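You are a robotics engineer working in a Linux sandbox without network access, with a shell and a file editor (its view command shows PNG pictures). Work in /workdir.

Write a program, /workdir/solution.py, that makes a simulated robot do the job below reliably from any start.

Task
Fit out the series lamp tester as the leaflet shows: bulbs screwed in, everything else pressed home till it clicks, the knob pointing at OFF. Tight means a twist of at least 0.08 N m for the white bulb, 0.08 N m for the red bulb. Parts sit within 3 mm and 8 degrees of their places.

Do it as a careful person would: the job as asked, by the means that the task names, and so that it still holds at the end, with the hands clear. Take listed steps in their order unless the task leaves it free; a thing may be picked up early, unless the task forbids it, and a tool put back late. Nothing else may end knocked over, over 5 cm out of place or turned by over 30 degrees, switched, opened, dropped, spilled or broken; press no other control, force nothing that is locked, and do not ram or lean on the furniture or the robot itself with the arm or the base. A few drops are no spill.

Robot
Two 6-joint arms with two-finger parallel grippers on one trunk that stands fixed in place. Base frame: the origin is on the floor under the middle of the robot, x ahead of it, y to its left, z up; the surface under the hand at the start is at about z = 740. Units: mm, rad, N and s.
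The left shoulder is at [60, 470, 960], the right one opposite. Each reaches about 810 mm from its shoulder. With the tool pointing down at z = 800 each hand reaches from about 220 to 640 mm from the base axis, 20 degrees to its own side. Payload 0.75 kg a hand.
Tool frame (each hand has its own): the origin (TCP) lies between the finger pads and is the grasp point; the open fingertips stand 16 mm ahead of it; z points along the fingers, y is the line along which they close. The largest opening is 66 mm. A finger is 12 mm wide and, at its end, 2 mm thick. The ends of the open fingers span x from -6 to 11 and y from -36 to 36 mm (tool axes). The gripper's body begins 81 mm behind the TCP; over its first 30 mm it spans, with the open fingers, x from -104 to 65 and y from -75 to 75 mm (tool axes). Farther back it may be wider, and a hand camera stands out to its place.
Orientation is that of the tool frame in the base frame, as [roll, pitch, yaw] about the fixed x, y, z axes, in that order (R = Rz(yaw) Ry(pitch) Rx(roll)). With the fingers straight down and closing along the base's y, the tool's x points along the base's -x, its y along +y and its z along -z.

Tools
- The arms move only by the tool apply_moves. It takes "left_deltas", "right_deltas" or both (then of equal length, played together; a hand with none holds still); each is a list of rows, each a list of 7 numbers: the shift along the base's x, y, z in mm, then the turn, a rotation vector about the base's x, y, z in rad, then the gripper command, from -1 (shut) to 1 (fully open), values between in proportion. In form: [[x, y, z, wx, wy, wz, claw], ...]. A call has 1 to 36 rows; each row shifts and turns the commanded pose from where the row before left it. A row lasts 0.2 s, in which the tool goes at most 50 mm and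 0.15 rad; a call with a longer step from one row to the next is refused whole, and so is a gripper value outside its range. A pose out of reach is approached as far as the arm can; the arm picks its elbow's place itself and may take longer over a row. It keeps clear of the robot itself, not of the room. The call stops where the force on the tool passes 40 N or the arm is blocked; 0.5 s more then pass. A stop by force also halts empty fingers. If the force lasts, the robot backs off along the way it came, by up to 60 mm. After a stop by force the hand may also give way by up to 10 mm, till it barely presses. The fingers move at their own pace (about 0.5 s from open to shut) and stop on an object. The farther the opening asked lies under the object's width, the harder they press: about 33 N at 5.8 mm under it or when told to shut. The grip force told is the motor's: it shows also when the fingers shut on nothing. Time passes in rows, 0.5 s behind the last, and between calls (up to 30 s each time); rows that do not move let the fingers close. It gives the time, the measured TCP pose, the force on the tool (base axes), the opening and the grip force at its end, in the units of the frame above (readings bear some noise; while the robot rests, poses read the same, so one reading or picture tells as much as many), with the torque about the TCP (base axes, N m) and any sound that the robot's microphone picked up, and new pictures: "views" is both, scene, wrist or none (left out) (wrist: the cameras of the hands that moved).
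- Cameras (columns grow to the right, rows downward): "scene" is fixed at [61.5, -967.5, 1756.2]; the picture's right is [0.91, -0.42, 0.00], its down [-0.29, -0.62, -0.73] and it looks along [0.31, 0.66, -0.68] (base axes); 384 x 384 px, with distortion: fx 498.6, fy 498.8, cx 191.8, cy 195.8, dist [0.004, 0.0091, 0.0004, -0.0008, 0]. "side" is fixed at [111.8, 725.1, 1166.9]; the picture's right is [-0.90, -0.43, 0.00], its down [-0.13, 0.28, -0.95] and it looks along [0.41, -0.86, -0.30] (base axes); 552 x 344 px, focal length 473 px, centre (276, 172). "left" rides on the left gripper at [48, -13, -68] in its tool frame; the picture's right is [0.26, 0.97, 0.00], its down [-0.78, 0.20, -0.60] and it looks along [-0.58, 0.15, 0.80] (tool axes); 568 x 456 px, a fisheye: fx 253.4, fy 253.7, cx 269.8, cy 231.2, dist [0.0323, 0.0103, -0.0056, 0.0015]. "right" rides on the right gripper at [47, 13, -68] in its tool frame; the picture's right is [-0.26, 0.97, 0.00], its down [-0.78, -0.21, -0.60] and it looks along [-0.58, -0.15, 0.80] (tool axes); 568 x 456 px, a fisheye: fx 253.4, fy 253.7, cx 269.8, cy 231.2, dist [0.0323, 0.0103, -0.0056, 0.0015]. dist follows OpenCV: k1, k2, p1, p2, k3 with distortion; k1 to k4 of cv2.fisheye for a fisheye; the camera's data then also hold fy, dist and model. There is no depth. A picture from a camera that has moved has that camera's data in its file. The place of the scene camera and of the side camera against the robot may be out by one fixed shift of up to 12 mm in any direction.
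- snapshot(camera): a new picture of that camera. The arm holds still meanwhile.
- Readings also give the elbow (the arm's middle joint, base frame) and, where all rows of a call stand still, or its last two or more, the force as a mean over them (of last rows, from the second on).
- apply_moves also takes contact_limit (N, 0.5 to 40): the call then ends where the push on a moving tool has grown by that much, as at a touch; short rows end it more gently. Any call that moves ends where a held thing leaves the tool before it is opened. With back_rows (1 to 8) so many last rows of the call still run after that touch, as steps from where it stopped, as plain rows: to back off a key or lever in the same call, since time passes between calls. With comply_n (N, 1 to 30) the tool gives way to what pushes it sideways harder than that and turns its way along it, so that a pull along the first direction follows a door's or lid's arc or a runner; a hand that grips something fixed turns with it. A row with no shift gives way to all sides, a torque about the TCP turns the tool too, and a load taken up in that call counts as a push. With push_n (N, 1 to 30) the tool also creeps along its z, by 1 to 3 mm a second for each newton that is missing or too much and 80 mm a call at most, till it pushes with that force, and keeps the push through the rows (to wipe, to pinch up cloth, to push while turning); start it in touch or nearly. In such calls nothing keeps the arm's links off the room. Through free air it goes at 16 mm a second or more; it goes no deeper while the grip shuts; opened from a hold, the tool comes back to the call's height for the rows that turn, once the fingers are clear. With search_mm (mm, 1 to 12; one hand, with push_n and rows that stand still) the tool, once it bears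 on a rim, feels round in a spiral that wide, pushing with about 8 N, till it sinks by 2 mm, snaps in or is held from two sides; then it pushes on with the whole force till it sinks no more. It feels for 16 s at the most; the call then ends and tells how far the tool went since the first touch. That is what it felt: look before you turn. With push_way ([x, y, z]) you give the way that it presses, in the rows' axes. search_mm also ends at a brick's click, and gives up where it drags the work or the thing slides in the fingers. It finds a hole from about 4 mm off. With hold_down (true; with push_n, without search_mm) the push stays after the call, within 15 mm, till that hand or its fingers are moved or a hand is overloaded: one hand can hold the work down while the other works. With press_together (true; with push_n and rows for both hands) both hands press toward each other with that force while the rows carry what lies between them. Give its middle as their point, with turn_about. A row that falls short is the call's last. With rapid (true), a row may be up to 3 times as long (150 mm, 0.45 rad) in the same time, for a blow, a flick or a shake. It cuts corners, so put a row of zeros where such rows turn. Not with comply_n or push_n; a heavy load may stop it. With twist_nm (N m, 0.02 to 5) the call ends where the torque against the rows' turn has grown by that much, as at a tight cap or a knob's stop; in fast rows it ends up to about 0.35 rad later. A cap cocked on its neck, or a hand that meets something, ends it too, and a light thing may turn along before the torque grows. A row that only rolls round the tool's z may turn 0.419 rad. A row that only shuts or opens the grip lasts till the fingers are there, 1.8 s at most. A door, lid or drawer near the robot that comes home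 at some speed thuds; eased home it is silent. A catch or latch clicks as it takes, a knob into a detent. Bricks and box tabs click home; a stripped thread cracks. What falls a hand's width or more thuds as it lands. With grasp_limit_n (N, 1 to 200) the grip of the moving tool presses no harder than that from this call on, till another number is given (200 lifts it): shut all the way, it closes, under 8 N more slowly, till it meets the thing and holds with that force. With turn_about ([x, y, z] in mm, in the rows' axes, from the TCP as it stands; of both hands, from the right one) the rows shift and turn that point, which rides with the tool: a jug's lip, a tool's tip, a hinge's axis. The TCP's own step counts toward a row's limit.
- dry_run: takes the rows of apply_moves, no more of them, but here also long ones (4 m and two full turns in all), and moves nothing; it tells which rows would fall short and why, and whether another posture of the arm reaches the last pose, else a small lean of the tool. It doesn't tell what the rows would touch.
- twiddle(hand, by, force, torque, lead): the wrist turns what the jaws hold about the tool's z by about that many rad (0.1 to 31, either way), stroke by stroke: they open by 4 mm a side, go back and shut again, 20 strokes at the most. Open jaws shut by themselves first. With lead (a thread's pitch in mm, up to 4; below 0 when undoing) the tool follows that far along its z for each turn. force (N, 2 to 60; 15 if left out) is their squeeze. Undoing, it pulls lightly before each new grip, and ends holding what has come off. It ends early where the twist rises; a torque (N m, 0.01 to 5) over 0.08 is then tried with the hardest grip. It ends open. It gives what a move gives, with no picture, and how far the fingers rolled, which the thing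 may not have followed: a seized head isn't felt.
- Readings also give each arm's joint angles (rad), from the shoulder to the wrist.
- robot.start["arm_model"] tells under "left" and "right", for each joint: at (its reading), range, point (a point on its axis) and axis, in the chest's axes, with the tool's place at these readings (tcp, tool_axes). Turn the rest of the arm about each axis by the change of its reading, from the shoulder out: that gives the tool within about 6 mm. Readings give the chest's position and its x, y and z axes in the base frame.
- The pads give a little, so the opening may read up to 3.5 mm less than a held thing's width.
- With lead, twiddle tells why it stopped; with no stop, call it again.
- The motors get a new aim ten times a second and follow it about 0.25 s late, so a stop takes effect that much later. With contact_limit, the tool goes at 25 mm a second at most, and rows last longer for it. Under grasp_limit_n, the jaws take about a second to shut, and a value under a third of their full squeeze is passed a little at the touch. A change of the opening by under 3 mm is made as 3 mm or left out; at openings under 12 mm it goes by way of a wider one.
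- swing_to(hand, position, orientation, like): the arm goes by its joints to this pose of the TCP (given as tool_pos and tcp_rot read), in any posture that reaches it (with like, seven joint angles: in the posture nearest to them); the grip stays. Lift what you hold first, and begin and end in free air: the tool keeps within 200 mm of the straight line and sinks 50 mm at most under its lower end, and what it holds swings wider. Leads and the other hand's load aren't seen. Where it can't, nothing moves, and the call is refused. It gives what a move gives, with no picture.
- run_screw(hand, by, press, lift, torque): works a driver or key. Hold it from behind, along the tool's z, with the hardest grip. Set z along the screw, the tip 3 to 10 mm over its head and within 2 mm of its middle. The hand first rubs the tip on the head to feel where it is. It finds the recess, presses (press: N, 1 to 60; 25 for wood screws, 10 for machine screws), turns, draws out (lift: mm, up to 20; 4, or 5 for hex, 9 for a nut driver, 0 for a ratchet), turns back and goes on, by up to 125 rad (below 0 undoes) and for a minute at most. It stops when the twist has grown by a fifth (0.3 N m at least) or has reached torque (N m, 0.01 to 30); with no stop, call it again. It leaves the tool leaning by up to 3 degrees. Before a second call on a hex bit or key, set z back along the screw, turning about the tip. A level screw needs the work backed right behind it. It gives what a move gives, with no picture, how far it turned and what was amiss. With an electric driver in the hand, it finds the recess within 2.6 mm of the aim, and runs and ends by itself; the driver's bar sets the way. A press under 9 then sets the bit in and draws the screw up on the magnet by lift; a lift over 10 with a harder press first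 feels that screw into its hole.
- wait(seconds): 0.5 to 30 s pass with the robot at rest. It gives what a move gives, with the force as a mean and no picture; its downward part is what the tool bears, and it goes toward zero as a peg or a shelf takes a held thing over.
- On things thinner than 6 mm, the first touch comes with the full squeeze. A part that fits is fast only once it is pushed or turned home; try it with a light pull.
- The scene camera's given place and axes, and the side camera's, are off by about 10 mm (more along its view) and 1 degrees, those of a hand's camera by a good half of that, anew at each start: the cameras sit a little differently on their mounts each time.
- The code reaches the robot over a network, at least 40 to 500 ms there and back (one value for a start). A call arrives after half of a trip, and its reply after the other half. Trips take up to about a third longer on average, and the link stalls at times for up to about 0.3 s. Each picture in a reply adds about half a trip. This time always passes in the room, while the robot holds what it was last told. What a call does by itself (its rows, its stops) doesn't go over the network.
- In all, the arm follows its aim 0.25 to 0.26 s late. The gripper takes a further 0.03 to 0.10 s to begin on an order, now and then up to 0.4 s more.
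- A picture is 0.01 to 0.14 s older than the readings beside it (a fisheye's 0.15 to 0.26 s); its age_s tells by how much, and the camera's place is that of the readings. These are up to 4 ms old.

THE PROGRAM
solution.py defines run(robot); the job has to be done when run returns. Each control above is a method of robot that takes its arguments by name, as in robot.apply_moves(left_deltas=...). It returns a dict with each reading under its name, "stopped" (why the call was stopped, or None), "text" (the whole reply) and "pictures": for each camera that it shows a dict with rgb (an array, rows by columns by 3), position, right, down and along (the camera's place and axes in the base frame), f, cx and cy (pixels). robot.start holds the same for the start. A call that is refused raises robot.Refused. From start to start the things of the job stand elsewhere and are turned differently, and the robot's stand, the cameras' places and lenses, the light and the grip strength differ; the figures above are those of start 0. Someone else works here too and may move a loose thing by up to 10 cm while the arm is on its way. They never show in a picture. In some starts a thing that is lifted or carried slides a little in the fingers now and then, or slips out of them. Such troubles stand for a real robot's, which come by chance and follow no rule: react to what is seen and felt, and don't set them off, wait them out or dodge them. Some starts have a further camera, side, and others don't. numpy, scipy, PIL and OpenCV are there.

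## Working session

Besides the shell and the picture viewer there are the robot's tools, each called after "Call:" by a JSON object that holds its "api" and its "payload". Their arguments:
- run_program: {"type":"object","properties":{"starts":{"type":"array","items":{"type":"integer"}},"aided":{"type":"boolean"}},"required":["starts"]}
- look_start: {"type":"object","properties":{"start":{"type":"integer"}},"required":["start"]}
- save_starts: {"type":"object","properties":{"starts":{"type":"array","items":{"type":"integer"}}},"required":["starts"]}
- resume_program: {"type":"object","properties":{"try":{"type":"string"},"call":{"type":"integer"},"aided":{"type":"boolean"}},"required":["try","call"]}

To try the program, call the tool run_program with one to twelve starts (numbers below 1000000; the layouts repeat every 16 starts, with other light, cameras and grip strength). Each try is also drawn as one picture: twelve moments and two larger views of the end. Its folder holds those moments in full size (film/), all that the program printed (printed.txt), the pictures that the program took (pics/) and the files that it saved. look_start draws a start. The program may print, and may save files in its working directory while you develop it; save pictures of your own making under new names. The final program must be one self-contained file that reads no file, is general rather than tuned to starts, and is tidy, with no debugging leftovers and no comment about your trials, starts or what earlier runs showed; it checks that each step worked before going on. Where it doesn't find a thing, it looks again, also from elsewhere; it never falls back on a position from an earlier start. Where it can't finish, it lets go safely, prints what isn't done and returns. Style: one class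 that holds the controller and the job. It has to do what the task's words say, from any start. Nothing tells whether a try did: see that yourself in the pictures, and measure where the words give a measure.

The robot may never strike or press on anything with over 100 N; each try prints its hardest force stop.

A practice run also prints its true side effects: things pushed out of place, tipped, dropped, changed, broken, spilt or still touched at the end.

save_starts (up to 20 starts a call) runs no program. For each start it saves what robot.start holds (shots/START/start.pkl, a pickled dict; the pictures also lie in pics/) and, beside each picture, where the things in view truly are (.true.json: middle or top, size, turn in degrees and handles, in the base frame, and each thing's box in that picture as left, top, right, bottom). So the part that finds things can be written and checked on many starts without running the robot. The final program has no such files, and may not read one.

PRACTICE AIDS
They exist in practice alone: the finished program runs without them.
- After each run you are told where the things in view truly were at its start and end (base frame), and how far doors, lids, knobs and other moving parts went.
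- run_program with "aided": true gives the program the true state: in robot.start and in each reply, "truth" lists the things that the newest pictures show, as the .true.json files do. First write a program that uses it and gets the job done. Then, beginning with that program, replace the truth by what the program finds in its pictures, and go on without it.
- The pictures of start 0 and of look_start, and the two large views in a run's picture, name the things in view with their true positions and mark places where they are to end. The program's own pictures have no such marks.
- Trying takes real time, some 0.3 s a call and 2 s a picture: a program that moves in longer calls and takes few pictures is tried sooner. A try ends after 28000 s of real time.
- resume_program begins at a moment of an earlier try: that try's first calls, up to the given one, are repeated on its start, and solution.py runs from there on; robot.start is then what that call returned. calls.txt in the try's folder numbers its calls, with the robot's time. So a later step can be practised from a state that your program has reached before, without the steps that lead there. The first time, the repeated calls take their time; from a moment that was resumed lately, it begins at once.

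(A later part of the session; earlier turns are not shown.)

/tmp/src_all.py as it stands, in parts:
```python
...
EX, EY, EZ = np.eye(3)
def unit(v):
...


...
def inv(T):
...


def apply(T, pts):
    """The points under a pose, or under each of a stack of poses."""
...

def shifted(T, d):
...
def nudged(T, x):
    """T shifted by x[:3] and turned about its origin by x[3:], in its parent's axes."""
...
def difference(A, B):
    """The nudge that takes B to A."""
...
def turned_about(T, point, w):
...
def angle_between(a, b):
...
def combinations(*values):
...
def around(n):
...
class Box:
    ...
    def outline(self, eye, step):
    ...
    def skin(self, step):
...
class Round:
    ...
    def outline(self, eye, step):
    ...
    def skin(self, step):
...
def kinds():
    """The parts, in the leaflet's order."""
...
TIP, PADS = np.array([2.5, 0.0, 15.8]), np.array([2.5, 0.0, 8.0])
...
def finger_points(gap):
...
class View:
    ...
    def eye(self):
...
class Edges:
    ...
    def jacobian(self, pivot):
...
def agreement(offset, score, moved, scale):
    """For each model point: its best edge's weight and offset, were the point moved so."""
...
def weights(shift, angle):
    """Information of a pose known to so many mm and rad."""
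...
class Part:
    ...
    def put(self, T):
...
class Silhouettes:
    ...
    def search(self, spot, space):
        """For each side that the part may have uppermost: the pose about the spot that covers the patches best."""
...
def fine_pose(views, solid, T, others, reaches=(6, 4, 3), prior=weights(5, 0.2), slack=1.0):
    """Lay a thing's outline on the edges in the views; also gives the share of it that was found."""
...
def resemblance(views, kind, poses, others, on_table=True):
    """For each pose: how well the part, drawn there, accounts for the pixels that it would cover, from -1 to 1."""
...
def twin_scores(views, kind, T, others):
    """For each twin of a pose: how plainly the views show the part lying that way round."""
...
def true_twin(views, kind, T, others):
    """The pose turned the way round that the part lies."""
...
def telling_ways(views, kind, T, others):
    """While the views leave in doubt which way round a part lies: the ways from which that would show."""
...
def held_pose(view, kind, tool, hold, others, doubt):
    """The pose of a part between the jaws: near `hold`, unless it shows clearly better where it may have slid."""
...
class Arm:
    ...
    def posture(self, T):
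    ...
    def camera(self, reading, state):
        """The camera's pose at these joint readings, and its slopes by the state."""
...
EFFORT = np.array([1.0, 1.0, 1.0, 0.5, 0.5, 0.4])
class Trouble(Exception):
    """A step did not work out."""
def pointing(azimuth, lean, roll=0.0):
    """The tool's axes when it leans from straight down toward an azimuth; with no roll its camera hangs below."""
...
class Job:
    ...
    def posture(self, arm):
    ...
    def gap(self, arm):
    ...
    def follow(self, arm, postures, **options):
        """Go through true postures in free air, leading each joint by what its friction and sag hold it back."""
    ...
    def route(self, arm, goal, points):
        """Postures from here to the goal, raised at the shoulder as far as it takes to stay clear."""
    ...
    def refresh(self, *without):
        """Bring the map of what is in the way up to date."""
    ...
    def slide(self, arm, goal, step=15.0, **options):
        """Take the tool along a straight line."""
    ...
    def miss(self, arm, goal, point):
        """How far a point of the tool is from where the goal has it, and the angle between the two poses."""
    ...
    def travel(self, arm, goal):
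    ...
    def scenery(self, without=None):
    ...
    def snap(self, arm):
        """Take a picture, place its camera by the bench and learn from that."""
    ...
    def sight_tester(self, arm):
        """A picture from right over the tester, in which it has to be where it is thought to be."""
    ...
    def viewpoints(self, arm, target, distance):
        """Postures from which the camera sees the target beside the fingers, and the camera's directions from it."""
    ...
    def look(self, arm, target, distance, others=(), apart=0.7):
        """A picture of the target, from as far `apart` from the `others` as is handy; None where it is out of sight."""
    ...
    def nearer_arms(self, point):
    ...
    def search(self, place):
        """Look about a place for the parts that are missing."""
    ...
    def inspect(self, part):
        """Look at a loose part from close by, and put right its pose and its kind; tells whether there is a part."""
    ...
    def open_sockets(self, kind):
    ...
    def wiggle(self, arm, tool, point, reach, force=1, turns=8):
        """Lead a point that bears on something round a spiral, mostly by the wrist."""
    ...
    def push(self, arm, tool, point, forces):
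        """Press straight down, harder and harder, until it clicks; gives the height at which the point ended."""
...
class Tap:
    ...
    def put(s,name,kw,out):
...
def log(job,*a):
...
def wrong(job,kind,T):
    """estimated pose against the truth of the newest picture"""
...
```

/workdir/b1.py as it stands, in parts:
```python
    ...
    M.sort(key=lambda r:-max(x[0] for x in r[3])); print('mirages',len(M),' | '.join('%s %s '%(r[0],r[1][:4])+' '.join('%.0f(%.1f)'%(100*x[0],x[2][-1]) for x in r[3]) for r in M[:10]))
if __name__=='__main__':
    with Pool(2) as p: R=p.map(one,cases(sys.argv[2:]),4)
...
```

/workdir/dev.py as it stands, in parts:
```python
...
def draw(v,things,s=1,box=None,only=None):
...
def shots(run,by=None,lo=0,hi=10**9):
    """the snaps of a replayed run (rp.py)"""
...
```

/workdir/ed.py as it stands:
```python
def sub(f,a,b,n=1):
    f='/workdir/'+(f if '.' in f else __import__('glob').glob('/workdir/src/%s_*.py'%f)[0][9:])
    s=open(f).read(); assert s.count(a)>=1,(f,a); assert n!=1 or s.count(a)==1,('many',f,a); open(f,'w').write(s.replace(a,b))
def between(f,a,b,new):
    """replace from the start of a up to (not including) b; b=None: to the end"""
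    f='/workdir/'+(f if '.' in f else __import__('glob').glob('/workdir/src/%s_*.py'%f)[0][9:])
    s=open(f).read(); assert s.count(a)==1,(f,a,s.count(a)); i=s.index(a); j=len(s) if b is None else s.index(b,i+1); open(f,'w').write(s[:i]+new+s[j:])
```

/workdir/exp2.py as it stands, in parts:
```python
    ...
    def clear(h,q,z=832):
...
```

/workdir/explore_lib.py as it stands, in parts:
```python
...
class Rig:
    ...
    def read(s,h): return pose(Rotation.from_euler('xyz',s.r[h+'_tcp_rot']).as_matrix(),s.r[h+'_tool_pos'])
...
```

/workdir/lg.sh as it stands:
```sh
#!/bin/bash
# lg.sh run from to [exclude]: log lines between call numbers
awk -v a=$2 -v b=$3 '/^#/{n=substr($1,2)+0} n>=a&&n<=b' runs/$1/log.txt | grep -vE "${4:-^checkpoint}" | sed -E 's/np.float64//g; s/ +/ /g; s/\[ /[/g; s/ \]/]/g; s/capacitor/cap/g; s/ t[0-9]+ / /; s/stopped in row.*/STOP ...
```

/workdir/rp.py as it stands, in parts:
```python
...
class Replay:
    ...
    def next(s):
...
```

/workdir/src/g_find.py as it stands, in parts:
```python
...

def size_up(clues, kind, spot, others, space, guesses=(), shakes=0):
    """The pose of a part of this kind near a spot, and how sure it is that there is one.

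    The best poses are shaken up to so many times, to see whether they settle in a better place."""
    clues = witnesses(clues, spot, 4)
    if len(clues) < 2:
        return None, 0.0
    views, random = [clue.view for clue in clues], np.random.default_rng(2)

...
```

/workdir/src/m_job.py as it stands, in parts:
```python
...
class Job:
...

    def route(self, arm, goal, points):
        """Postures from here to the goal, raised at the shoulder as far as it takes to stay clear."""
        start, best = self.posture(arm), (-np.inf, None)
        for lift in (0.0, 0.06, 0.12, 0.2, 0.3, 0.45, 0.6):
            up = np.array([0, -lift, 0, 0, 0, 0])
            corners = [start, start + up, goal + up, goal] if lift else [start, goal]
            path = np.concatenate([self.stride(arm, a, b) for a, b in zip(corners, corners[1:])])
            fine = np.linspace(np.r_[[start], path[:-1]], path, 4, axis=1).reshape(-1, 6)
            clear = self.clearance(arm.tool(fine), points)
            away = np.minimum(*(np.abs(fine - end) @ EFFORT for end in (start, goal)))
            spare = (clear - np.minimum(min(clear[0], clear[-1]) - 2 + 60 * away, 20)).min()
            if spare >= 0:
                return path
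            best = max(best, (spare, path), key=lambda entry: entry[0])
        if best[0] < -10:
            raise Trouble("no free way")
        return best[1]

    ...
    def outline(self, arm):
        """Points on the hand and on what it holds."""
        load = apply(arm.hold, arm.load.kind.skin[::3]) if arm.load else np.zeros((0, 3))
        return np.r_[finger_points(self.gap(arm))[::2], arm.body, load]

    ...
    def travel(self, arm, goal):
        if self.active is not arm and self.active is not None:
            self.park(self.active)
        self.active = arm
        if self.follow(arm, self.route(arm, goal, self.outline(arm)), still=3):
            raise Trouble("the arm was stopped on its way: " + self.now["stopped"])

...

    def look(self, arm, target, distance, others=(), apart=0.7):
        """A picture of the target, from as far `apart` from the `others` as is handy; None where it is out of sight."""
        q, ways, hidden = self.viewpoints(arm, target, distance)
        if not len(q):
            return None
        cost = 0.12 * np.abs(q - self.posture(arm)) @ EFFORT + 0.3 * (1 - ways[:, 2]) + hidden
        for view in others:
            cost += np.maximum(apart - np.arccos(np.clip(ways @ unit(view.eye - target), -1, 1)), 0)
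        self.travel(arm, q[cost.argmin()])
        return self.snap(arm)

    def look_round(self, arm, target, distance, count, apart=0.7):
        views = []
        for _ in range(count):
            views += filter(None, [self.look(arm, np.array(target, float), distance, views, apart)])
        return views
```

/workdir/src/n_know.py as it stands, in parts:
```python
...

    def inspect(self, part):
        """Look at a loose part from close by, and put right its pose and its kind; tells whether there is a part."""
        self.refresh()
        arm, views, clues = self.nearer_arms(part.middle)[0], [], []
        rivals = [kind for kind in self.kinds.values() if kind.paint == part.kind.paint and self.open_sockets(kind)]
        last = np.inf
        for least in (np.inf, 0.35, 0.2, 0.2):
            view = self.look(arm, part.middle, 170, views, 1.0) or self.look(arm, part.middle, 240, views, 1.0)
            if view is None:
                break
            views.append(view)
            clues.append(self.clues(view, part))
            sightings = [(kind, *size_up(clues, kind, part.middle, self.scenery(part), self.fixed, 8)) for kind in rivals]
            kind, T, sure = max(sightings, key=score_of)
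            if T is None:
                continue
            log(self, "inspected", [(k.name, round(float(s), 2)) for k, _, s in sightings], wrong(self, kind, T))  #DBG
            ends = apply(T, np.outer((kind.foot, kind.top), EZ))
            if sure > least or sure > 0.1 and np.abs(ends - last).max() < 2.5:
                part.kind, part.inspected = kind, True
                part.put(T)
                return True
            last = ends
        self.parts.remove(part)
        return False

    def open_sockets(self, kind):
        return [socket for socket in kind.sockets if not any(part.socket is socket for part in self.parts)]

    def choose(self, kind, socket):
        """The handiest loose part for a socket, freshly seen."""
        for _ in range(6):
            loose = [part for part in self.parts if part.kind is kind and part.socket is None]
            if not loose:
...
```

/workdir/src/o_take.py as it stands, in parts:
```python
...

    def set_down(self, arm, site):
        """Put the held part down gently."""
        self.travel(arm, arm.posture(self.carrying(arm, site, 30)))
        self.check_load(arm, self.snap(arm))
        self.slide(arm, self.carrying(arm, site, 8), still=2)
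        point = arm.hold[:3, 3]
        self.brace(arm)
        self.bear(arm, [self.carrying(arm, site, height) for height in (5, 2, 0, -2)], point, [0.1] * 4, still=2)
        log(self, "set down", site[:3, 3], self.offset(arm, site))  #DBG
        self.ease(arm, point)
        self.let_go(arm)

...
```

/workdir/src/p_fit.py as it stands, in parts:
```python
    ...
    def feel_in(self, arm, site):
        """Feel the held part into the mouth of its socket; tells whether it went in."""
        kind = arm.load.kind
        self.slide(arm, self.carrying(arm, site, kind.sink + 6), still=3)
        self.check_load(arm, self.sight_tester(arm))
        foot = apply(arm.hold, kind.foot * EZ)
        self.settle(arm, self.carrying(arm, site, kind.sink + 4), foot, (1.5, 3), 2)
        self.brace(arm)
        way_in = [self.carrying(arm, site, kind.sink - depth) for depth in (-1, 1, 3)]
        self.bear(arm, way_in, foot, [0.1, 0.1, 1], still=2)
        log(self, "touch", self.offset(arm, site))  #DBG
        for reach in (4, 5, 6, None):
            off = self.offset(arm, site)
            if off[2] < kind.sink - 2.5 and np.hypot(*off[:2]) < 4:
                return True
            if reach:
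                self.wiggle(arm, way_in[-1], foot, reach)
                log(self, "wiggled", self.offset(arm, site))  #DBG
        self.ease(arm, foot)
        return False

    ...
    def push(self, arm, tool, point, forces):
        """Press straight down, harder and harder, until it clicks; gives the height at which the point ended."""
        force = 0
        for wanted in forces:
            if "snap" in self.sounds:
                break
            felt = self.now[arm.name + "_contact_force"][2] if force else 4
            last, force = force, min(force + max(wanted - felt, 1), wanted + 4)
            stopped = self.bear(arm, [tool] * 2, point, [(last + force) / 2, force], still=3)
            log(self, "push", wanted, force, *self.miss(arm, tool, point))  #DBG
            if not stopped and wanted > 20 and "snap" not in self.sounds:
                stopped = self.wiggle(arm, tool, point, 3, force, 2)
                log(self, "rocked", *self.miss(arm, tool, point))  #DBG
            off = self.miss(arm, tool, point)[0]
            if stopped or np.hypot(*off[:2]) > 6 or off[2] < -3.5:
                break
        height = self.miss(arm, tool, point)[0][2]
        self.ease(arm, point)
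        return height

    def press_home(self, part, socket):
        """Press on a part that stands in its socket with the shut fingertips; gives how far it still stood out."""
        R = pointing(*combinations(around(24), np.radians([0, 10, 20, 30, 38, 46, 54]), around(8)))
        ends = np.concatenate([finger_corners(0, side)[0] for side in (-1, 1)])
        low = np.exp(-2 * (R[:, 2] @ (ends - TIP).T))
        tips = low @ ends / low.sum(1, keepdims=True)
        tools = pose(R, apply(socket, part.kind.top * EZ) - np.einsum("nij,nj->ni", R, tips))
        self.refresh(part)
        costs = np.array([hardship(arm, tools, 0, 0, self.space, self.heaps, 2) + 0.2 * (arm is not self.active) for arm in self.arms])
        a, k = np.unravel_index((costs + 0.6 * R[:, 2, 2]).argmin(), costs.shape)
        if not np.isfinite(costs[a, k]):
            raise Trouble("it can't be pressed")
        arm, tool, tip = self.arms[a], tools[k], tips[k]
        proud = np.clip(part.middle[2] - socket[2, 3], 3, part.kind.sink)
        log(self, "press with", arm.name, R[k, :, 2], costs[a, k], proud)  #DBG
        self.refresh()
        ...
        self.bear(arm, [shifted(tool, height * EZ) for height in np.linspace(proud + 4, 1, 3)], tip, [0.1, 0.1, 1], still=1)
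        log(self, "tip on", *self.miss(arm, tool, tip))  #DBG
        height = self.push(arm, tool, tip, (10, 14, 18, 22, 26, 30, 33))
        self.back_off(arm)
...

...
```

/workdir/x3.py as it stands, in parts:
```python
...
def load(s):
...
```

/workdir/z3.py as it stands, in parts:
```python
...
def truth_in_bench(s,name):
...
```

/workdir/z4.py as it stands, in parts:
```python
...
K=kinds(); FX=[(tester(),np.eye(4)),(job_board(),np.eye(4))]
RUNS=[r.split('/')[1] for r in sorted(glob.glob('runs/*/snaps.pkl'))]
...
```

```bash
cd /workdir; python3 - <<'E'
from ed import *
between('n','    def inspect(self, part):','    def open_sockets',
'''    def inspect(self, part):
        """Look at a loose part from close by, and put right its pose and its kind; tells whether there is a part."""
        self.refresh()
        arm, others = self.nearer_arms(part.middle)[0], self.scenery(part)
        rivals = [kind for kind in self.kinds.values() if kind.paint == part.kind.paint and self.open_sockets(kind)]
        views, clues, guesses, telling, last, found = [], [], [part.pose], [], np.inf, None
        for count in range(1, 6):
            view = self.look(arm, part.middle, 170, views, 1.0, telling) or self.look(arm, part.middle, 240, views, 1.0, telling)
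            if view is None:
                break
            views.append(view)
            clues.append(self.clues(view, part))
            sightings = [(kind, *size_up(clues, kind, part.middle, others, self.fixed, guesses, 16)) for kind in rivals]
            kind, T, sure = max(sightings, key=score_of)
            if T is not None:
                T = true_twin(views, kind, T, others)
                ends, guesses, telling = apply(T, np.outer((kind.foot, kind.top), EZ)), [part.pose, T], telling_ways(views, kind, T, others)
                log(self, "inspected", [(k.name, round(float(s), 2)) for k, _, s in sightings], "?" * len(telling), wrong(self, kind, T))  #DBG
                if sure > 0.38 or sure > (0.2, 0.1)[count > 3] and np.abs(ends - last).max() < 2.5 and shows_prongs(views, kind, T, others):
                    found = kind, T
                    if not telling:
                        break
                last = ends
            if count > 3 and sure < 0.1:
                break
        if found is None:
            self.parts.remove(part)
            return False
        part.kind, part.inspected = found[0], True
        part.put(true_twin(views, *found, others))
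        return True

''')
sub('g','''def size_up(''','''def shows_prongs(views, kind, T, others):
    """Whether a part shows its pins or blades, if it has any and they are in the open."""
    sunk = any(np.linalg.norm(T[:3, 3] - place[:3, 3]) < 12 for place in kind.holders + kind.sockets)
    return kind.round or sunk or twin_scores(views, kind, T, others)[0] > 0.4


def size_up(''')
between('m','    def look(self, arm','    def look_round',
'''    def look(self, arm, target, distance, others=(), apart=0.7, telling=()):
        """A picture of the target, as far `apart` from the `others` and as near a `telling` way as is handy; None where it is out of sight."""
        arm.opening = 66.0
        q, ways, hidden = self.viewpoints(arm, target, distance)
        cost = 0.12 * np.abs(q - self.posture(arm)) @ EFFORT + 0.3 * (1 - ways[:, 2]) + hidden
        for view in others:
            cost += np.maximum(apart - np.arccos(np.clip(ways @ unit(view.eye - target), -1, 1)), 0)
        if telling:
            cost -= 1.5 * (ways @ np.transpose(telling)).max(1)
        for goal in q[np.argsort(cost)[:24:3]]:
            if self.route(arm, goal) is not None:
                self.travel(arm, goal)
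                return self.snap(arm)
        return None

''')
sub('m','''    def route(self, arm, goal, points):
        """Postures from here to the goal, raised at the shoulder as far as it takes to stay clear."""
        start, best = self.posture(arm), (-np.inf, None)
''','''    def route(self, arm, goal):
        """Postures from here to the goal, raised at the shoulder as far as it takes to stay clear; None where that doesn't help."""
        start, points, best = self.posture(arm), self.outline(arm), (-10, None)
''')
sub('m','''        if best[0] < -10:
            raise Trouble("no free way")
        return best[1]''','''        return best[1]''')
sub('m','''        if self.follow(arm, self.route(arm, goal, self.outline(arm)), still=3):
''','''        path = self.route(arm, goal)
        if path is None:
            raise Trouble("there is no free way")
        if self.follow(arm, path, still=3):
''')
sub('m','''        load = apply(arm.hold, arm.load.kind.skin[::3]) if arm.load else np.zeros((0, 3))
        return np.r_[finger_points(self.gap(arm))[::2], arm.body, load]''','''        load = apply(arm.hold, arm.load.kind.skin[::3]) if arm.load else np.zeros((0, 3))
        return np.r_[finger_points(self.gap(arm) if arm.load else arm.opening)[::2], arm.body, load]''')
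# pressing
sub('p','''        self.sight_tester(arm)
        self.slide(arm, shifted(tool, (proud + 7) * EZ), still=2)''','''        T, _ = fine_pose([self.sight_tester(arm)], kind.solid, shifted(socket, proud * EZ), self.scenery(part), (8, 5, 3), weights(1.5, 0.06))
        lean = np.clip(T[:3, 2] * (kind.top - kind.foot), -4, 4) * [1, 1, 0]
        self.slide(arm, shifted(tool, (proud + 7) * EZ), still=2)''')
sub('p','''        log(self, "tip on", *self.miss(arm, tool, tip))  #DBG
        height = self.push(arm, tool, tip, (10''','''        log(self, "tip on", *self.miss(arm, tool, tip), "lean", lean)  #DBG
        height = self.push(arm, shifted(tool, -lean), tip, (10''')
sub('p','''        R = pointing(*combinations(around(24), np.radians([0, 10, 20, 30, 38, 46, 54]), around(8)))
''','''        kind, R = part.kind, pointing(*combinations(around(24), np.radians([0, 10, 20, 30, 38, 46, 54]), around(8)))
''')
sub('p','apply(socket, part.kind.top * EZ) - np.einsum','apply(socket, kind.top * EZ) - np.einsum')
sub('p','3, part.kind.sink)\n        log(self, "press with"','3, kind.sink)\n        log(self, "press with"')
sub('p','stopped = self.wiggle(arm, tool, point, 3, force, 2)','stopped = self.wiggle(arm, tool, point, 0.3 * wanted - 3.5, force, 2)')
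sub('p','np.hypot(*off[:2]) > 6 or off[2] < -3.5','np.hypot(*off[:2]) > 8 or off[2] < -3.5')
E
grep -n "\.look(\|look_round(" src/*.py | cut -c1-150; cat x6.py x5.py | head -70
```

```text
src/m_job.py:250:    def look_round(self, arm, target, distance, count, apart=0.7):
src/m_job.py:253:            views += filter(None, [self.look(arm, np.array(target, float), distance, views, apart)])
src/n_know.py:99:                views += self.look_round(arm, stray + (x, y * arm.side, 20), 290, count)
src/n_know.py:116:        views = self.look_round(self.nearer_arms(place)[0], place, 290, 3)
src/n_know.py:126:            view = self.look(arm, part.middle, 170, views, 1.0, telling) or self.look(arm, part.middle, 240, views, 1.0, telling)
src/p_fit.py:189:            views += filter(None, [self.look(self.active, part.middle, 170, views, 1.0)])
src/p_fit.py:237:        views = self.look_round(self.active, (0, 0, PLATE), 290, 3)
import pickle,numpy as np
O=sum((pickle.load(open('/tmp/x5_%d.pkl'%i,'rb')) for i in (0,1)),[])
for a,b,c in ((1.2,0.03,0.01),(1.3,0.05,0.01),(1.3,0.08,0.01),(1.5,0.05,0.01),(1.2,0.1,0.01),(1.0,0.12,0.01),(1.0,0.15,0.0),(9,9,0)):
    bad=[[],[],[]]; big=[0,0,0]
    for run,n,k,mode,R in O:
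        sc=R[:,0]/(1+c*(R[:,3]+25*R[:,4])); sc[0]=R[0,0]*a+b; i=sc.argmax()
        if R[i,1]>2.5 or R[i,2]>0.15: bad[mode].append('%s#%d %s %.0f/%.0f %.2f>%.2f'%(run,n,k,R[i,1],57*R[i,2],R[i,0],R[0,0]))
        big[mode]+=R[i,1]>5 or R[i,2]>0.25
    print(a,b,c,[len(x) for x in bad],big,bad[0][:5])
import collections
D=collections.defaultdict(list)
for run,n,k,mode,R in O:
    if mode==0: D[k].append(R[0,0])
for k,v in D.items(): print(k,np.percentile(v,[0,10,50,90]).round(2))
from x3 import *
import time
rng=np.random.default_rng(int(sys.argv[1])); out=[]; t0=time.process_time()
for s in S[int(sys.argv[1])::2]:
    if s['n'] in(86,88) and s['run'][-2:]=='32': continue
    s=load(s); v,part,P,tool,oth=inhand(s); kind=part.kind
    axes=np.kron(np.eye(2),tool[:3,:3]); prior=axes@weights(np.array([1,.7,1])*1,np.array([.02,.02,.02]))@axes.T
    ref,_=fine_pose([v],kind,s['ref'],oth,(6,3),prior,2); H=inv(tool)@ref
    for mode in (0,1,2):
        a=rng.uniform(0,6.28); d=np.array([np.cos(a),0,np.sin(a)])*(0.8,3.5,8)[mode]; t=rng.choice([-1,1])*(0.02,rng.uniform(0,0.15),rng.uniform(0,0.5))[mode]
        h=shifted(turned_about(H,PADS,t*EY),d); F=held_poses(v,kind,tool,h,oth,1.0)
        foot=kind.foot*EZ
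        out.append((s['run'][-2:],s['n'],kind.name[:5],mode,np.array([(sc,np.linalg.norm(apply(T,foot)-apply(ref,foot)),abs(difference(inv(tool)@T,H)[4]),np.linalg.norm(difference(inv(tool)@T,h)[:3]),abs(difference(inv(tool)@T,h)[4])) for T,sc in F])))
pickle.dump(out,open('/tmp/x5_%s.pkl'%sys.argv[1],'wb')); print((time.process_time()-t0)/len(out))
```

```bash
cd /workdir; ./lg.sh 025_start38 340 375 'push|checkp' 150; echo; ./lg.sh 025_start40 355 385 'push|checkp' 150; echo; ./lg.sh 025_start41 80 110 'push|checkp' 150; echo; ./lg.sh 025_start35 630 668 'push|checkp' 150
```

```text
#342 confirm [1.02 0.36 2.44 0.21] 0.37 0.23 (err [-0. 0. -0.] tilt 2/0) | F [-0.2 0.3 0.5] 0.0 
== fuse [50. -115.] MB 292 cpu 54
#346 inspected [('fuse', 0.96), ('white bulb', 0.03)] (err [-1. -1. -0.] tilt 54/52) | F [6.9 0.4 -2.8] 0.0 
#346 plan fuse 7.59 right [0.62 0.13 -0.77] [] | F [6.9 0.4 -2.8] 0.0 
#348 before the grip [0.13 -0.17 -0.08 -0.01 0.02 0.] 0.85 0.90 0.54 | F [-4.9 -2. 1.2] 65.8 
#351 at the grip [-0.21 -0.31 0.09] 0.01 | F [-5.7 -2.5 1.8] 65.8 
#352 gap 54.90 56 | F [-5.4 -1.9 1.8] 54.9 
#354 in hand [-4.75 0.07 5.01 0. -0.12 -0.] 0.56 (err [6. 2. -1.] tilt 60/52) | F [6.3 2.9 -2.9] 54.9 
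#354 TROUBLE: put down anyhow | F [6.3 2.9 -2.9] 54.9 
#356 in hand [0.47 0.01 -0.27 -0. 0.02 0.] 0.44 (err [-1. 6. 1.] tilt 69/62) | F [0.2 -0.1 0.6] 54.9 
#358 set down [-190. -220. 13.08] [-1.99 0.01 2.39] | F [-6.4 -4.1 13.4] 54.9 
#365 inspected [('fuse', 0.7), ('white bulb', 0.01)] (err [-1. -0. -0.] tilt 90/90) | F [-1.6 -2.6 0.8] 65.8 
#365 plan fuse 1.82 right [-0.01 0.71 -0.71] [True] | F [-1.6 -2.6 0.8] 65.8 
#368 before the grip [-0.08 0.12 -0.16 -0. 0. 0.] 0.66 0.86 0.66 | F [0.6 0.3 1.4] 65.8 
#371 at the grip [0.06 -0.7 0.67] 0.00 | F [-2. -0.8 2.1] 65.8 
#372 gap 54.90 56 | F [-2. -1.2 3.] 54.9 
#374 in hand [0.2 0.43 0.57 -0.01 0.01 -0.] 0.67 (err [-1. -1. -0.] tilt 90/90) | F [2.6 0.5 -3.4] 54.9 

#357 inspected [('fuse', 0.61), ('white bulb', 0.0)] (err [-0. 0. -1.] tilt 90/90) | F [6.7 5.5 -1.8] 41.1 
#357 plan fuse 4.12 right [0. -0. -1.] skew [False, False] | F [6.7 5.5 -1.8] 41.1 
#359 before the grip [-0.08 -0.26 -0.07 0.01 -0. 0.] 0.64 0.92 0.00 | F [5.5 2.6 -1.5] 66.0 
#363 at the grip [-0.11 0.57 0.35] 0.01 | F [-0.5 -0.3 -2.5] 66.0 
#364 gap 58.70 56 | F [-0.3 -0.4 -0.6] 58.7 
#366 in hand [-5.17 -0.02 -0.62 0. -0.27 0.] 0.00 (err [1. -5. 1.] tilt 105/90) | F [-0.5 -0. -2.9] 58.7 
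#368 in hand [0.08 -0. 0.05 0. -0.01 0.] 0.64 (err [-1. 6. 0.] tilt 91/76) | F [0.6 0.6 0.8] 58.7 
#370 set down [-190. -220. 10.9] [-0.99 -1.39 2.15] | F [-1.7 -2.2 9.2] 58.7 
#377 inspected [('fuse', 0.72), ('white bulb', 0.0)] (err [-1. 1. -0.] tilt 90/90) | F [-1.6 -3.6 1.] 66.0 
#377 plan fuse 2.06 right [0.14 0.48 -0.86] [True] | F [-1.6 -3.6 1.] 66.0 
#379 before the grip [0.07 0.51 -0.26 0.01 -0. 0.] 0.78 0.95 0.49 | F [0.2 0.3 1.2] 66.0 
#383 at the grip [0.5 -0.42 0.13] 0.01 | F [-1.1 -1.1 2.] 66.0 
#384 gap 55.00 56 | F [-1.5 -1.2 2.9] 55.0 

#82 before the grip [0.03 0.03 -0. 0. -0. 0.] 0.47 0.89 0.60 | F [5.6 2. -2.2] 31.0 
#84 at the grip [0.35 0.4 -0.25] 0.01 | F [-4.8 -1.9 1.5] 31.0 
#85 gap 16.90 18 | F [-3.3 -1.7 1.5] 16.9 
#87 in hand [-0.16 -0.17 -0.15 -0. 0. -0.] 0.65 (err [-1. -3. -1.] tilt 0/0) | F [-0.2 -0.4 -2.5] 16.9 
#89 in hand [0.03 -0.04 -0.01 -0. -0. -0.] 0.64 (err [1. -2. -1.] tilt 0/1) | F [-5.8 -6. 0.5] 16.9 
#91 in hand [1.81 -0.11 -5.22 0. -0.09 0.] 0.61 (err [0. -2. 4.] tilt 5/0) | F [0.8 0.8 1.5] 16.9 
#94 touch [4.94 -0.05 13.06] | F [-2.9 -5.3 10.8] 16.8 
#95 wiggled [5.99 1.54 11.92] | F [2.4 0.4 7.4] 16.6 
#96 wiggled [5.33 2.13 10.86] | F [2. -0.4 7.4] 16.6 
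#97 wiggled [2.54 0.66 6.84] | F [-0.2 -2.8 7.2] 16.6 
#100 in hand [-0.4 0.14 -3.65 0. -0.3 0.] 0.56 (err [-2. -4. 6.] tilt 17/24) | F [15.2 12.7 -5.8] 16.6 
#103 touch [0.22 -0.92 7.44] | F [-13.2 -14.2 12.1] 16.6 
#104 wiggled [2.36 0.96 7.46] | F [-3.2 -5.3 5.] 16.6 
#105 wiggled [1.66 0.72 6.77] | F [-9.5 -10.4 8.8] 16.5 
#106 wiggled [2.02 1.52 5.96] | F [-5.8 -6.9 6.5] 16.5 
#107 TROUBLE it didn't find its socket | F [-7.5 -8.9 4.1] 16.5 

#633 confirm [0.39 -0.14 0.95 0.] 0.50 0.59 (err [-0. -0. -1.] tilt 1/0) | F [-5.3 1.4 0.8] 0.0 
== yellow cap [-45. 125.] MB 294 cpu 86
#637 inspected [('yellow cap', 1.06)] (err [0. 0. -0.] tilt 91/90) | F [-0.2 1.1 1.] 0.0 
#637 plan yellow cap 1.34 left [-0.29 -0.66 -0.7] [True] | F [-0.2 1.1 1.] 0.0 
#639 before the grip [-0.3 -0.32 -0.14 0.01 -0.01 -0.] 0.57 0.53 0.43 | F [1. -0.5 1.6] 37.9 
#642 at the grip [-1.21 0.62 -0.31] 0.00 | F [-2.2 0.2 2.2] 37.9 
#643 gap 23.50 25 | F [-1.8 0.6 2.9] 23.5 
#645 in hand [7.97 0.55 7.11 -0.01 0.49 -0.] 0.41 (err [3. 0. -12.] tilt 62/90) | F [2.5 -0.7 -3.] 23.5 
#647 in hand [0.24 -0.01 -0.1 -0. 0. -0.] 0.63 (err [-10. 4. -5.] tilt 1/28) | F [-5.2 3.6 -0.1] 23.5 
#649 in hand [0.06 -0.03 -0.14 -0. -0. -0.] 0.67 (err [-10. 5. -4.] tilt 0/28) | F [0.9 -0.8 0.9] 23.5 
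#650 touch [-0.67 -0.62 11.89] | F [-4.5 2.4 4.] 23.5 
#651 wiggled [-0.53 -0.8 11.78] | F [2. -1.5 9.7] 23.5 
#652 wiggled [-1.89 -1.28 11.67] | F [-2.3 0.8 8.3] 23.5 
#653 wiggled [-2.39 -2.01 11.58] | F [-1.2 0.2 10.5] 23.5 
#656 in hand [0.06 -0.18 3.65 -0. 0.09 -0.] 0.68 (err [-11. 5. -8.] tilt 6/27) | F [2.4 -2. -2.3] 23.5 
#659 touch [0.03 -1.66 9.11] | F [-2.4 1.3 1.] 23.5 
#663 eased [7.61 -3.5 -3.19] | F [-1.3 0.8 -1.6] 23.5 
#665 press with left [0. 0. -1.] 0.00 3.00 | F [-0.4 0. -2.5] 33.6 
```

```bash
cd /workdir; cat > c2.py <<'E'
from z4 import *
ims=[];lab=[]
for run,n in (('38',354),('40',366),('41',91),('35',645)):
    s=next(shots('025_start'+run,None,n,n)); v=s['view']; name=s['parts'][s['load']][0]; k=K[name]
    O=FX+[(K[m].solid,T) for j,(m,T,_) in enumerate(s['parts']) if j!=s['load']]
    tool=v.camera@inv(s['mount']); T0=tool@s['hold']; T=held_pose(v,k,tool,s['hold'],O,2.5 if n!=91 else 1)
    axes = np.kron(np.eye(2), tool[:3, :3]); prior = axes @ weights(np.array([1, 0.5, 1]) * 2.5, np.array([0.015, 0.04, 0.015]) * 2.5) @ axes.T
    T1,_=fine_pose([v],k.solid,T0,O,(8,4,3),prior,2.0)
    for U in (T0,T1,T):
        f=fine_pose([v],k.solid,U,O,(3,),prior*1e4,2.0)[1]; r=resemblance([v],k,U[None],O,False)[0]
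        ims.append(draw(v,[(k.solid,U)]+O,2,(T0[:3,3],100),[0])); lab.append('%s#%d f%.2f r%.2f'%(run,n,f,r))
mon(ims,'v/a.png',3,labels=lab)
E
python3 c2.py
```

```text
(no output)
```

View /workdir/v/a.png

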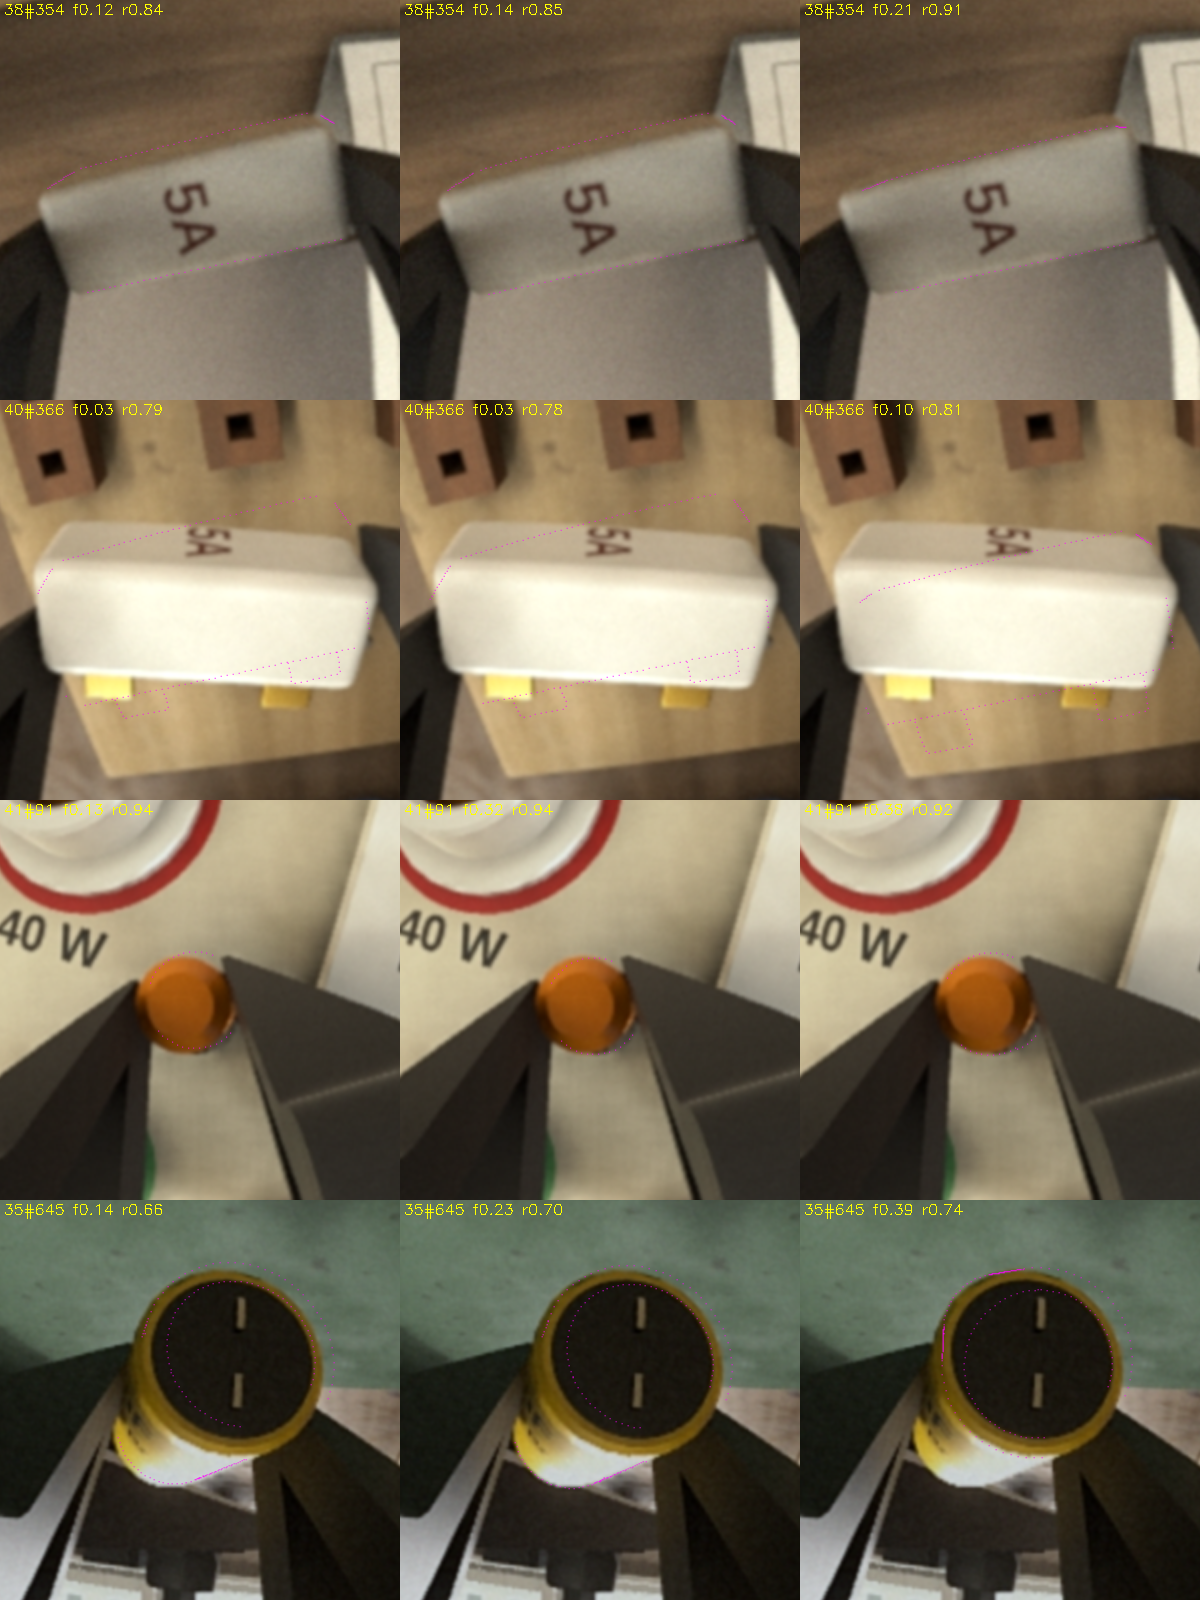

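```bash
cd /workdir; cat > c3.py <<'E'
"""in-hand benchmark: candidates for every check_load picture, modes 0 (as recorded), 1, 2 (hold put off)"""
from z4 import *
from multiprocessing import Pool
def cands(view, kind, tool, hold, others, doubt):
    axes = np.kron(np.eye(2), tool[:3, :3])
    def settled(T, reaches, doubt):
        prior = axes @ weights(np.array([1, 0.5, 1]) * doubt, np.array([0.015, 0.04, 0.015]) * doubt) @ axes.T
        T, found = fine_pose([view], kind.solid, T, others, reaches, prior, 2.0)
        return T, found * (1 + resemblance([view], kind, T[None], others, False)[0]) / 2
    x, z, tilt = combinations(*[np.arange(-10, 10.1, 1.25)] * 2, (-0.05, 0, 0.05))
    slides = np.c_[x, 0 * x, z, 0 * x, tilt, 0 * x] @ axes.T
    found=[settled(tool @ hold, (8, 4, 3), doubt),settled(tool @ hold, (20, 10, 5, 3), doubt)]
    for tilt in np.arange(-4, 5) * 0.15:
        T = tool @ turned_about(hold, PADS, tilt * EY)
        edges = view.edges([(kind.solid, T)] + others, 32, 6.0, 2.0)
        votes = agreement(edges.offset, edges.score, slides @ edges.jacobian(T[:3, 3]).T, 3.5)[0].sum(1)
        found.append(settled(nudged(T, slides[(votes * (1 - 0.01 * np.hypot(x, z))).argmax()]), (5, 3), 1.5))
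    return found
def one(run):
    out=[]; rng=np.random.default_rng(0)
    for s in shots(run):
        if s['load'] is None or not {'pick','insert','feel_in','set_down'}&set(s['by'][:2]): continue
        v=s['view']; name=s['parts'][s['load']][0]; k=K[name]
        O=FX+[(K[m].solid,T) for j,(m,T,_) in enumerate(s['parts']) if j!=s['load']]
        tool=v.camera@inv(s['mount']); H=s['hold']; T0=tool@H; tr=truth_in_bench(s,name)
        if not tr: continue
        mid=lambda T:apply(T,(k.top+k.foot)/2*EZ); p,t=min(tr,key=lambda c:np.linalg.norm(c[0]-mid(T0)))
        e0=np.linalg.norm(p-mid(T0)),np.degrees(angle_between(T0[:3,2],EZ))-t['tilt']; doubt=2.5 if s['by'][0]=='pick' else 1.0
        for mode in (0,1,2):
            if mode and (e0[0]>3.5 or abs(e0[1])>4 or s['n']%2): continue
            a=rng.uniform(0,6.28); d=np.array([np.cos(a),0,np.sin(a)])*(0,3.5,8)[mode]; w=rng.choice([-1,1])*(0,rng.uniform(0,0.15),rng.uniform(0,0.5))[mode]
            h=shifted(turned_about(H,PADS,w*EY),d); R=[]
            for T,sc in cands(v,k,tool,h,O,doubt):
                slip=difference(inv(tool)@T,h); ray=unit(h[:3,3]-s['mount'][:3,3])
                R.append((sc,np.linalg.norm(apply(T,k.foot*EZ)-apply(T0,k.foot*EZ)),abs(difference(inv(tool)@T,H)[4]),np.linalg.norm(slip[:3]),abs(slip[4]),abs(slip[:3]@ray),np.linalg.norm(p-mid(T)),np.degrees(angle_between(T[:3,2],EZ))-t['tilt']))
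            out.append((run[-2:],s['n'],name[:5],s['by'][0],mode,e0,np.array(R)))
    return out
if __name__=='__main__':
    with Pool(2) as p: R=sum(p.map(one,RUNS,1),[])
    pickle.dump(R,open('/tmp/c3.pkl','wb')); print(len(R))
E
time python3 c3.py
```

```text
1077
real	1m41.242s
user	3m19.664s
sys	0m0.456s
```

```bash
cd /workdir; cat > c4.py <<'E'
import pickle,numpy as np
O=pickle.load(open('/tmp/c3.pkl','rb'))
still=lambda e:e[0]<3.5 and abs(e[1])<4
print('still',sum(still(o[5]) for o in O if o[4]==0),'moved',[('%s#%d %s %s %.0f/%.0f'%(*o[:4],*o[5])) for o in O if o[4]==0 and (o[5][0]>4.5 or abs(o[5][1])>5)])
def test(tag,f,show=False):
    bad=[[],[],[]]; big=[0,0,0]; n=[0,0,0]; mv=[]
    for run,c,k,by,mode,e,R in O:
        i=f(R).argmax()
        if not still(e):
            mv.append(R[i,6]>4 or abs(R[i,7])>6); continue
        n[mode]+=1
        if R[i,1]>3 or R[i,2]>0.15: bad[mode].append('%s#%d %s %d %.0f/%.0f %.2f>%.2f'%(run,c,k,i,R[i,1],57*R[i,2],R[i,0],R[0,0]))
        big[mode]+=R[i,1]>5 or R[i,2]>0.25
    print(tag,n,[len(x) for x in bad],big,'moved wrong',sum(mv),'/',len(mv),bad[0] if show else '')
def rule(a,b,c,wide,ray=0,least=0):
    def f(R):
        sc=R[:,0]/(1+c*(R[:,3]+25*R[:,4])+ray*R[:,5]); sc[2:]*=R[2:,0]>least; sc[0]=R[0,0]*a+b; sc[1]=(R[1,0]*a+b-0.01)*wide; return sc
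    return f
test('now',rule(1.2,0.03,0.01,0),True)
for p in ((1.2,0.03,0.01,1),(1.2,0.03,0.01,1,0.03),(1.2,0.06,0.01,1,0.03),(1.2,0.03,0.01,1,0.06),(1.2,0.06,0.01,1,0.06),(1.2,0.1,0.01,1,0.03),(1.2,0.03,0.01,1,0.03,0.2),(1.2,0.03,0.01,1,0.1),(1.1,0.08,0.005,1,0.06)): test(p,rule(*p),p==(1.2,0.06,0.01,1,0.06))
E
python3 c4.py
```

```text
still 502 moved ['32#86 lens check_load 3/180', '32#372 green check_load 11/-31', '33#316 fuse check_load 12/-21', '33#379 fuse check_load 15/-27', '37#284 link check_load 5/3', '37#286 link check_load 2/-5', '37#297 link check_load 2/-7', '37#489 green check_load 9/-24', '37#498 green check_load 9/-25', '37#509 green check_load 10/-24', '37#595 blue  check_load 9/-26', '37#597 blue  check_load 9/-28', '37#604 blue  check_load 8/-23', '37#612 blue  check_load 7/-19', '37#621 blue  check_load 6/19', '39#131 knob check_load 3/-8', '39#133 knob check_load 10/-8', '39#272 link check_load 2/5', '34#219 link sight_tester 5/-16', '34#311 link sight_tester 7/-7', '35#104 lens pick 2/-59', '35#106 lens sight_tester 1/-102', '35#108 lens sight_tester 4/-96', '35#116 lens sight_tester 4/-89', '35#125 lens set_down 2/-79', '35#647 yello sight_tester 12/-28', '35#649 yello sight_tester 12/-28', '35#656 yello sight_tester 12/-26', '36#126 knob sight_tester 2/-9', '36#340 fuse pick 3/-15', '36#343 fuse set_down 7/-15', '38#356 fuse set_down 6/8', '40#219 link sight_tester 3/-6', '40#228 link set_down 3/7', '40#287 link pick 2/5', '40#368 fuse set_down 6/14', '40#637 yello sight_tester 1/-180', '40#639 yello sight_tester 1/-180', '41#100 lens sight_tester 4/-23', '41#111 lens set_down 6/-12', '41#286 fuse pick 9/-89', '41#288 fuse sight_tester 9/-90', '41#290 fuse sight_tester 9/-90', '41#574 yello sight_tester 2/-178', '41#576 yello sight_tester 2/-180',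 '41#872 white pick 21/90', '41#875 white set_down 16/47', '42#242 link pick 2/6', '42#276 link sight_tester 3/-7', '42#461 green sight_tester 1/-178', '42#463 green sight_tester 1/-179', '43#308 link pick 6/1', '43#310 link set_down 6/-1', '43#443 fuse pick 10/-81', '43#445 fuse sight_tester 9/-90', '43#447 fuse sight_tester 8/-91']
now [502, 254, 254] [18, 68, 80] [np.int64(8), np.int64(28), np.int64(48)] moved wrong 44 / 67 ['33#527 fuse 6 3/1 0.55>0.40', '37#353 link 6 5/2 0.36>0.08', '37#389 fuse 7 6/9 0.30>0.19', '39#310 link 5 4/5 0.37>0.16', '39#393 fuse 6 4/3 0.38>0.26', '34#309 link 5 4/5 0.47>0.16', '34#512 fuse 8 15/18 0.10>0.04', '34#588 green 0 4/1 0.42>0.42', '35#336 link 5 5/8 0.50>0.26', '35#359 link 0 3/0 0.41>0.41', '35#645 yello 9 23/28 0.37>0.20', '36#243 link 0 4/4 0.40>0.40', '36#450 blue  0 4/1 0.61>0.61', '38#354 fuse 5 7/5 0.36>0.12', '40#366 fuse 4 8/15 0.09>0.03', '41#91 lens 5 6/5 0.38>0.13', '42#120 knob 0 1/9 0.66>0.66', '42#267 link 5 5/7 0.49>0.36']
(1.2, 0.03, 0.01, 1) [502, 254, 254] [15, 65, 81] [np.int64(6), np.int64(25), np.int64(49)] moved wrong 44 / 67 
(1.2, 0.03, 0.01, 1, 0.03) [502, 254, 254] [11, 63, 99] [np.int64(2), np.int64(20), np.int64(68)] moved wrong 44 / 67 
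(1.2, 0.06, 0.01, 1, 0.03) [502, 254, 254] [9, 67, 108] [np.int64(1), np.int64(21), np.int64(77)] moved wrong 46 / 67 
(1.2, 0.03, 0.01, 1, 0.06) [502, 254, 254] [11, 68, 118] [np.int64(2), np.int64(20), np.int64(84)] moved wrong 45 / 67 
(1.2, 0.06, 0.01, 1, 0.06) [502, 254, 254] [9, 79, 123] [np.int64(1), np.int64(25), np.int64(92)] moved wrong 46 / 67 ['37#353 link 6 5/2 0.36>0.08', '39#310 link 5 4/5 0.37>0.16', '34#309 link 1 4/4 0.50>0.16', '34#588 green 0 4/1 0.42>0.42', '36#243 link 0 4/4 0.40>0.40', '36#450 blue  0 4/1 0.61>0.61', '38#354 fuse 1 5/7 0.32>0.12', '41#91 lens 6 4/0 0.36>0.13', '42#120 knob 0 1/9 0.66>0.66']
(1.2, 0.1, 0.01, 1, 0.03) [502, 254, 254] [9, 83, 117] [np.int64(1), np.int64(26), np.int64(90)] moved wrong 46 / 67 
(1.2, 0.03, 0.01, 1, 0.03, 0.2) [502, 254, 254] [10, 63, 99] [np.int64(1), np.int64(20), np.int64(69)] moved wrong 44 / 67 
(1.2, 0.03, 0.01, 1, 0.1) [502, 254, 254] [9, 81, 134] [np.int64(2), np.int64(25), np.int64(102)] moved wrong 47 / 67 
(1.1, 0.08, 0.005, 1, 0.06) [502, 254, 254] [9, 74, 120] [np.int64(1), np.int64(26), np.int64(88)] moved wrong 47 / 67 
```

```bash
cd /workdir; cat > c5.py <<'E'
import re,glob,numpy as np
good=[];bad=[]
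for f in sorted(glob.glob('runs/02[4-9]_*/log.txt')+glob.glob('runs/0[3-9]*/log.txt')):
    L=open(f).read().split('\n'); kind=None
    for i,l in enumerate(L):
        if l.startswith('=='): kind=l.split('[')[0][3:].strip()
        m=re.search(r'eased \[([^\]]*)\]',l)
        if m:
            o=np.array(m.group(1).split(),float); nxt=next((x for x in L[i+1:] if x.startswith('==') or 'TROUBLE' in x or 'eased' in x or 'DONE' in x),'')
            t=[x for x in L[:i] if 'touch' in x or 'wiggled' in x][-1]; t=np.array(re.search(r'\[([^\]]*)\]',t).group(1).split(),float)
            (bad if 'TROUBLE' in nxt else good).append((f[5:-8][-2:]+l.split()[0],kind[:5],round(np.hypot(*o[:2]),1),o[2],round(np.hypot(*(o-t)[:2]),1)))
G=np.array([g[2:] for g in good]); print(len(good),np.percentile(G,[0,2,10,50,90,98,100],axis=0).round(1).T)
print([g for g in good if g[2]>3.5 or g[3]<-1.5 or g[4]>3]); print('BAD',[tuple(map(str,b)) for b in bad])
E
python3 c5.py | sed 's/np.float64//g'
```

```text
136 [[ 0.1  0.2  0.4  1.   2.   2.7  4.3]
 [-1.8 -0.5  0.1  2.5  5.   7.6  8.6]
 [ 0.   0.1  0.2  0.6  1.3  1.8  2. ]]
[('34#252', 'link', (4.3), (-0.24), (0.7)), ('36#540', 'red b', (0.8), (-1.82), (1.7))]
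BAD [('33#386', 'fuse', '3.5', '4.07', '1.9'), ('39#139', 'knob', '2.4', '4.72', '2.0'), ('39#736', 'white', '1.0', '1.69', '0.5'), ('34#322', 'link', '5.8', '-4.04', '3.7'), ('35#663', 'yello', '8.4', '-3.19', '7.8'), ('40#498', 'green', '1.9', '4.0', '0.4'), ('40#645', 'yello', '0.2', '0.88', '0.6'), ('41#296', 'fuse', '1.5', '2.18', '0.9'), ('41#581', 'yello', '0.5', '-0.62', '0.5'), ('42#468', 'green', '0.7', '-0.12', '1.0'), ('43#452', 'fuse', '1.8', '0.09', '1.0')]
```

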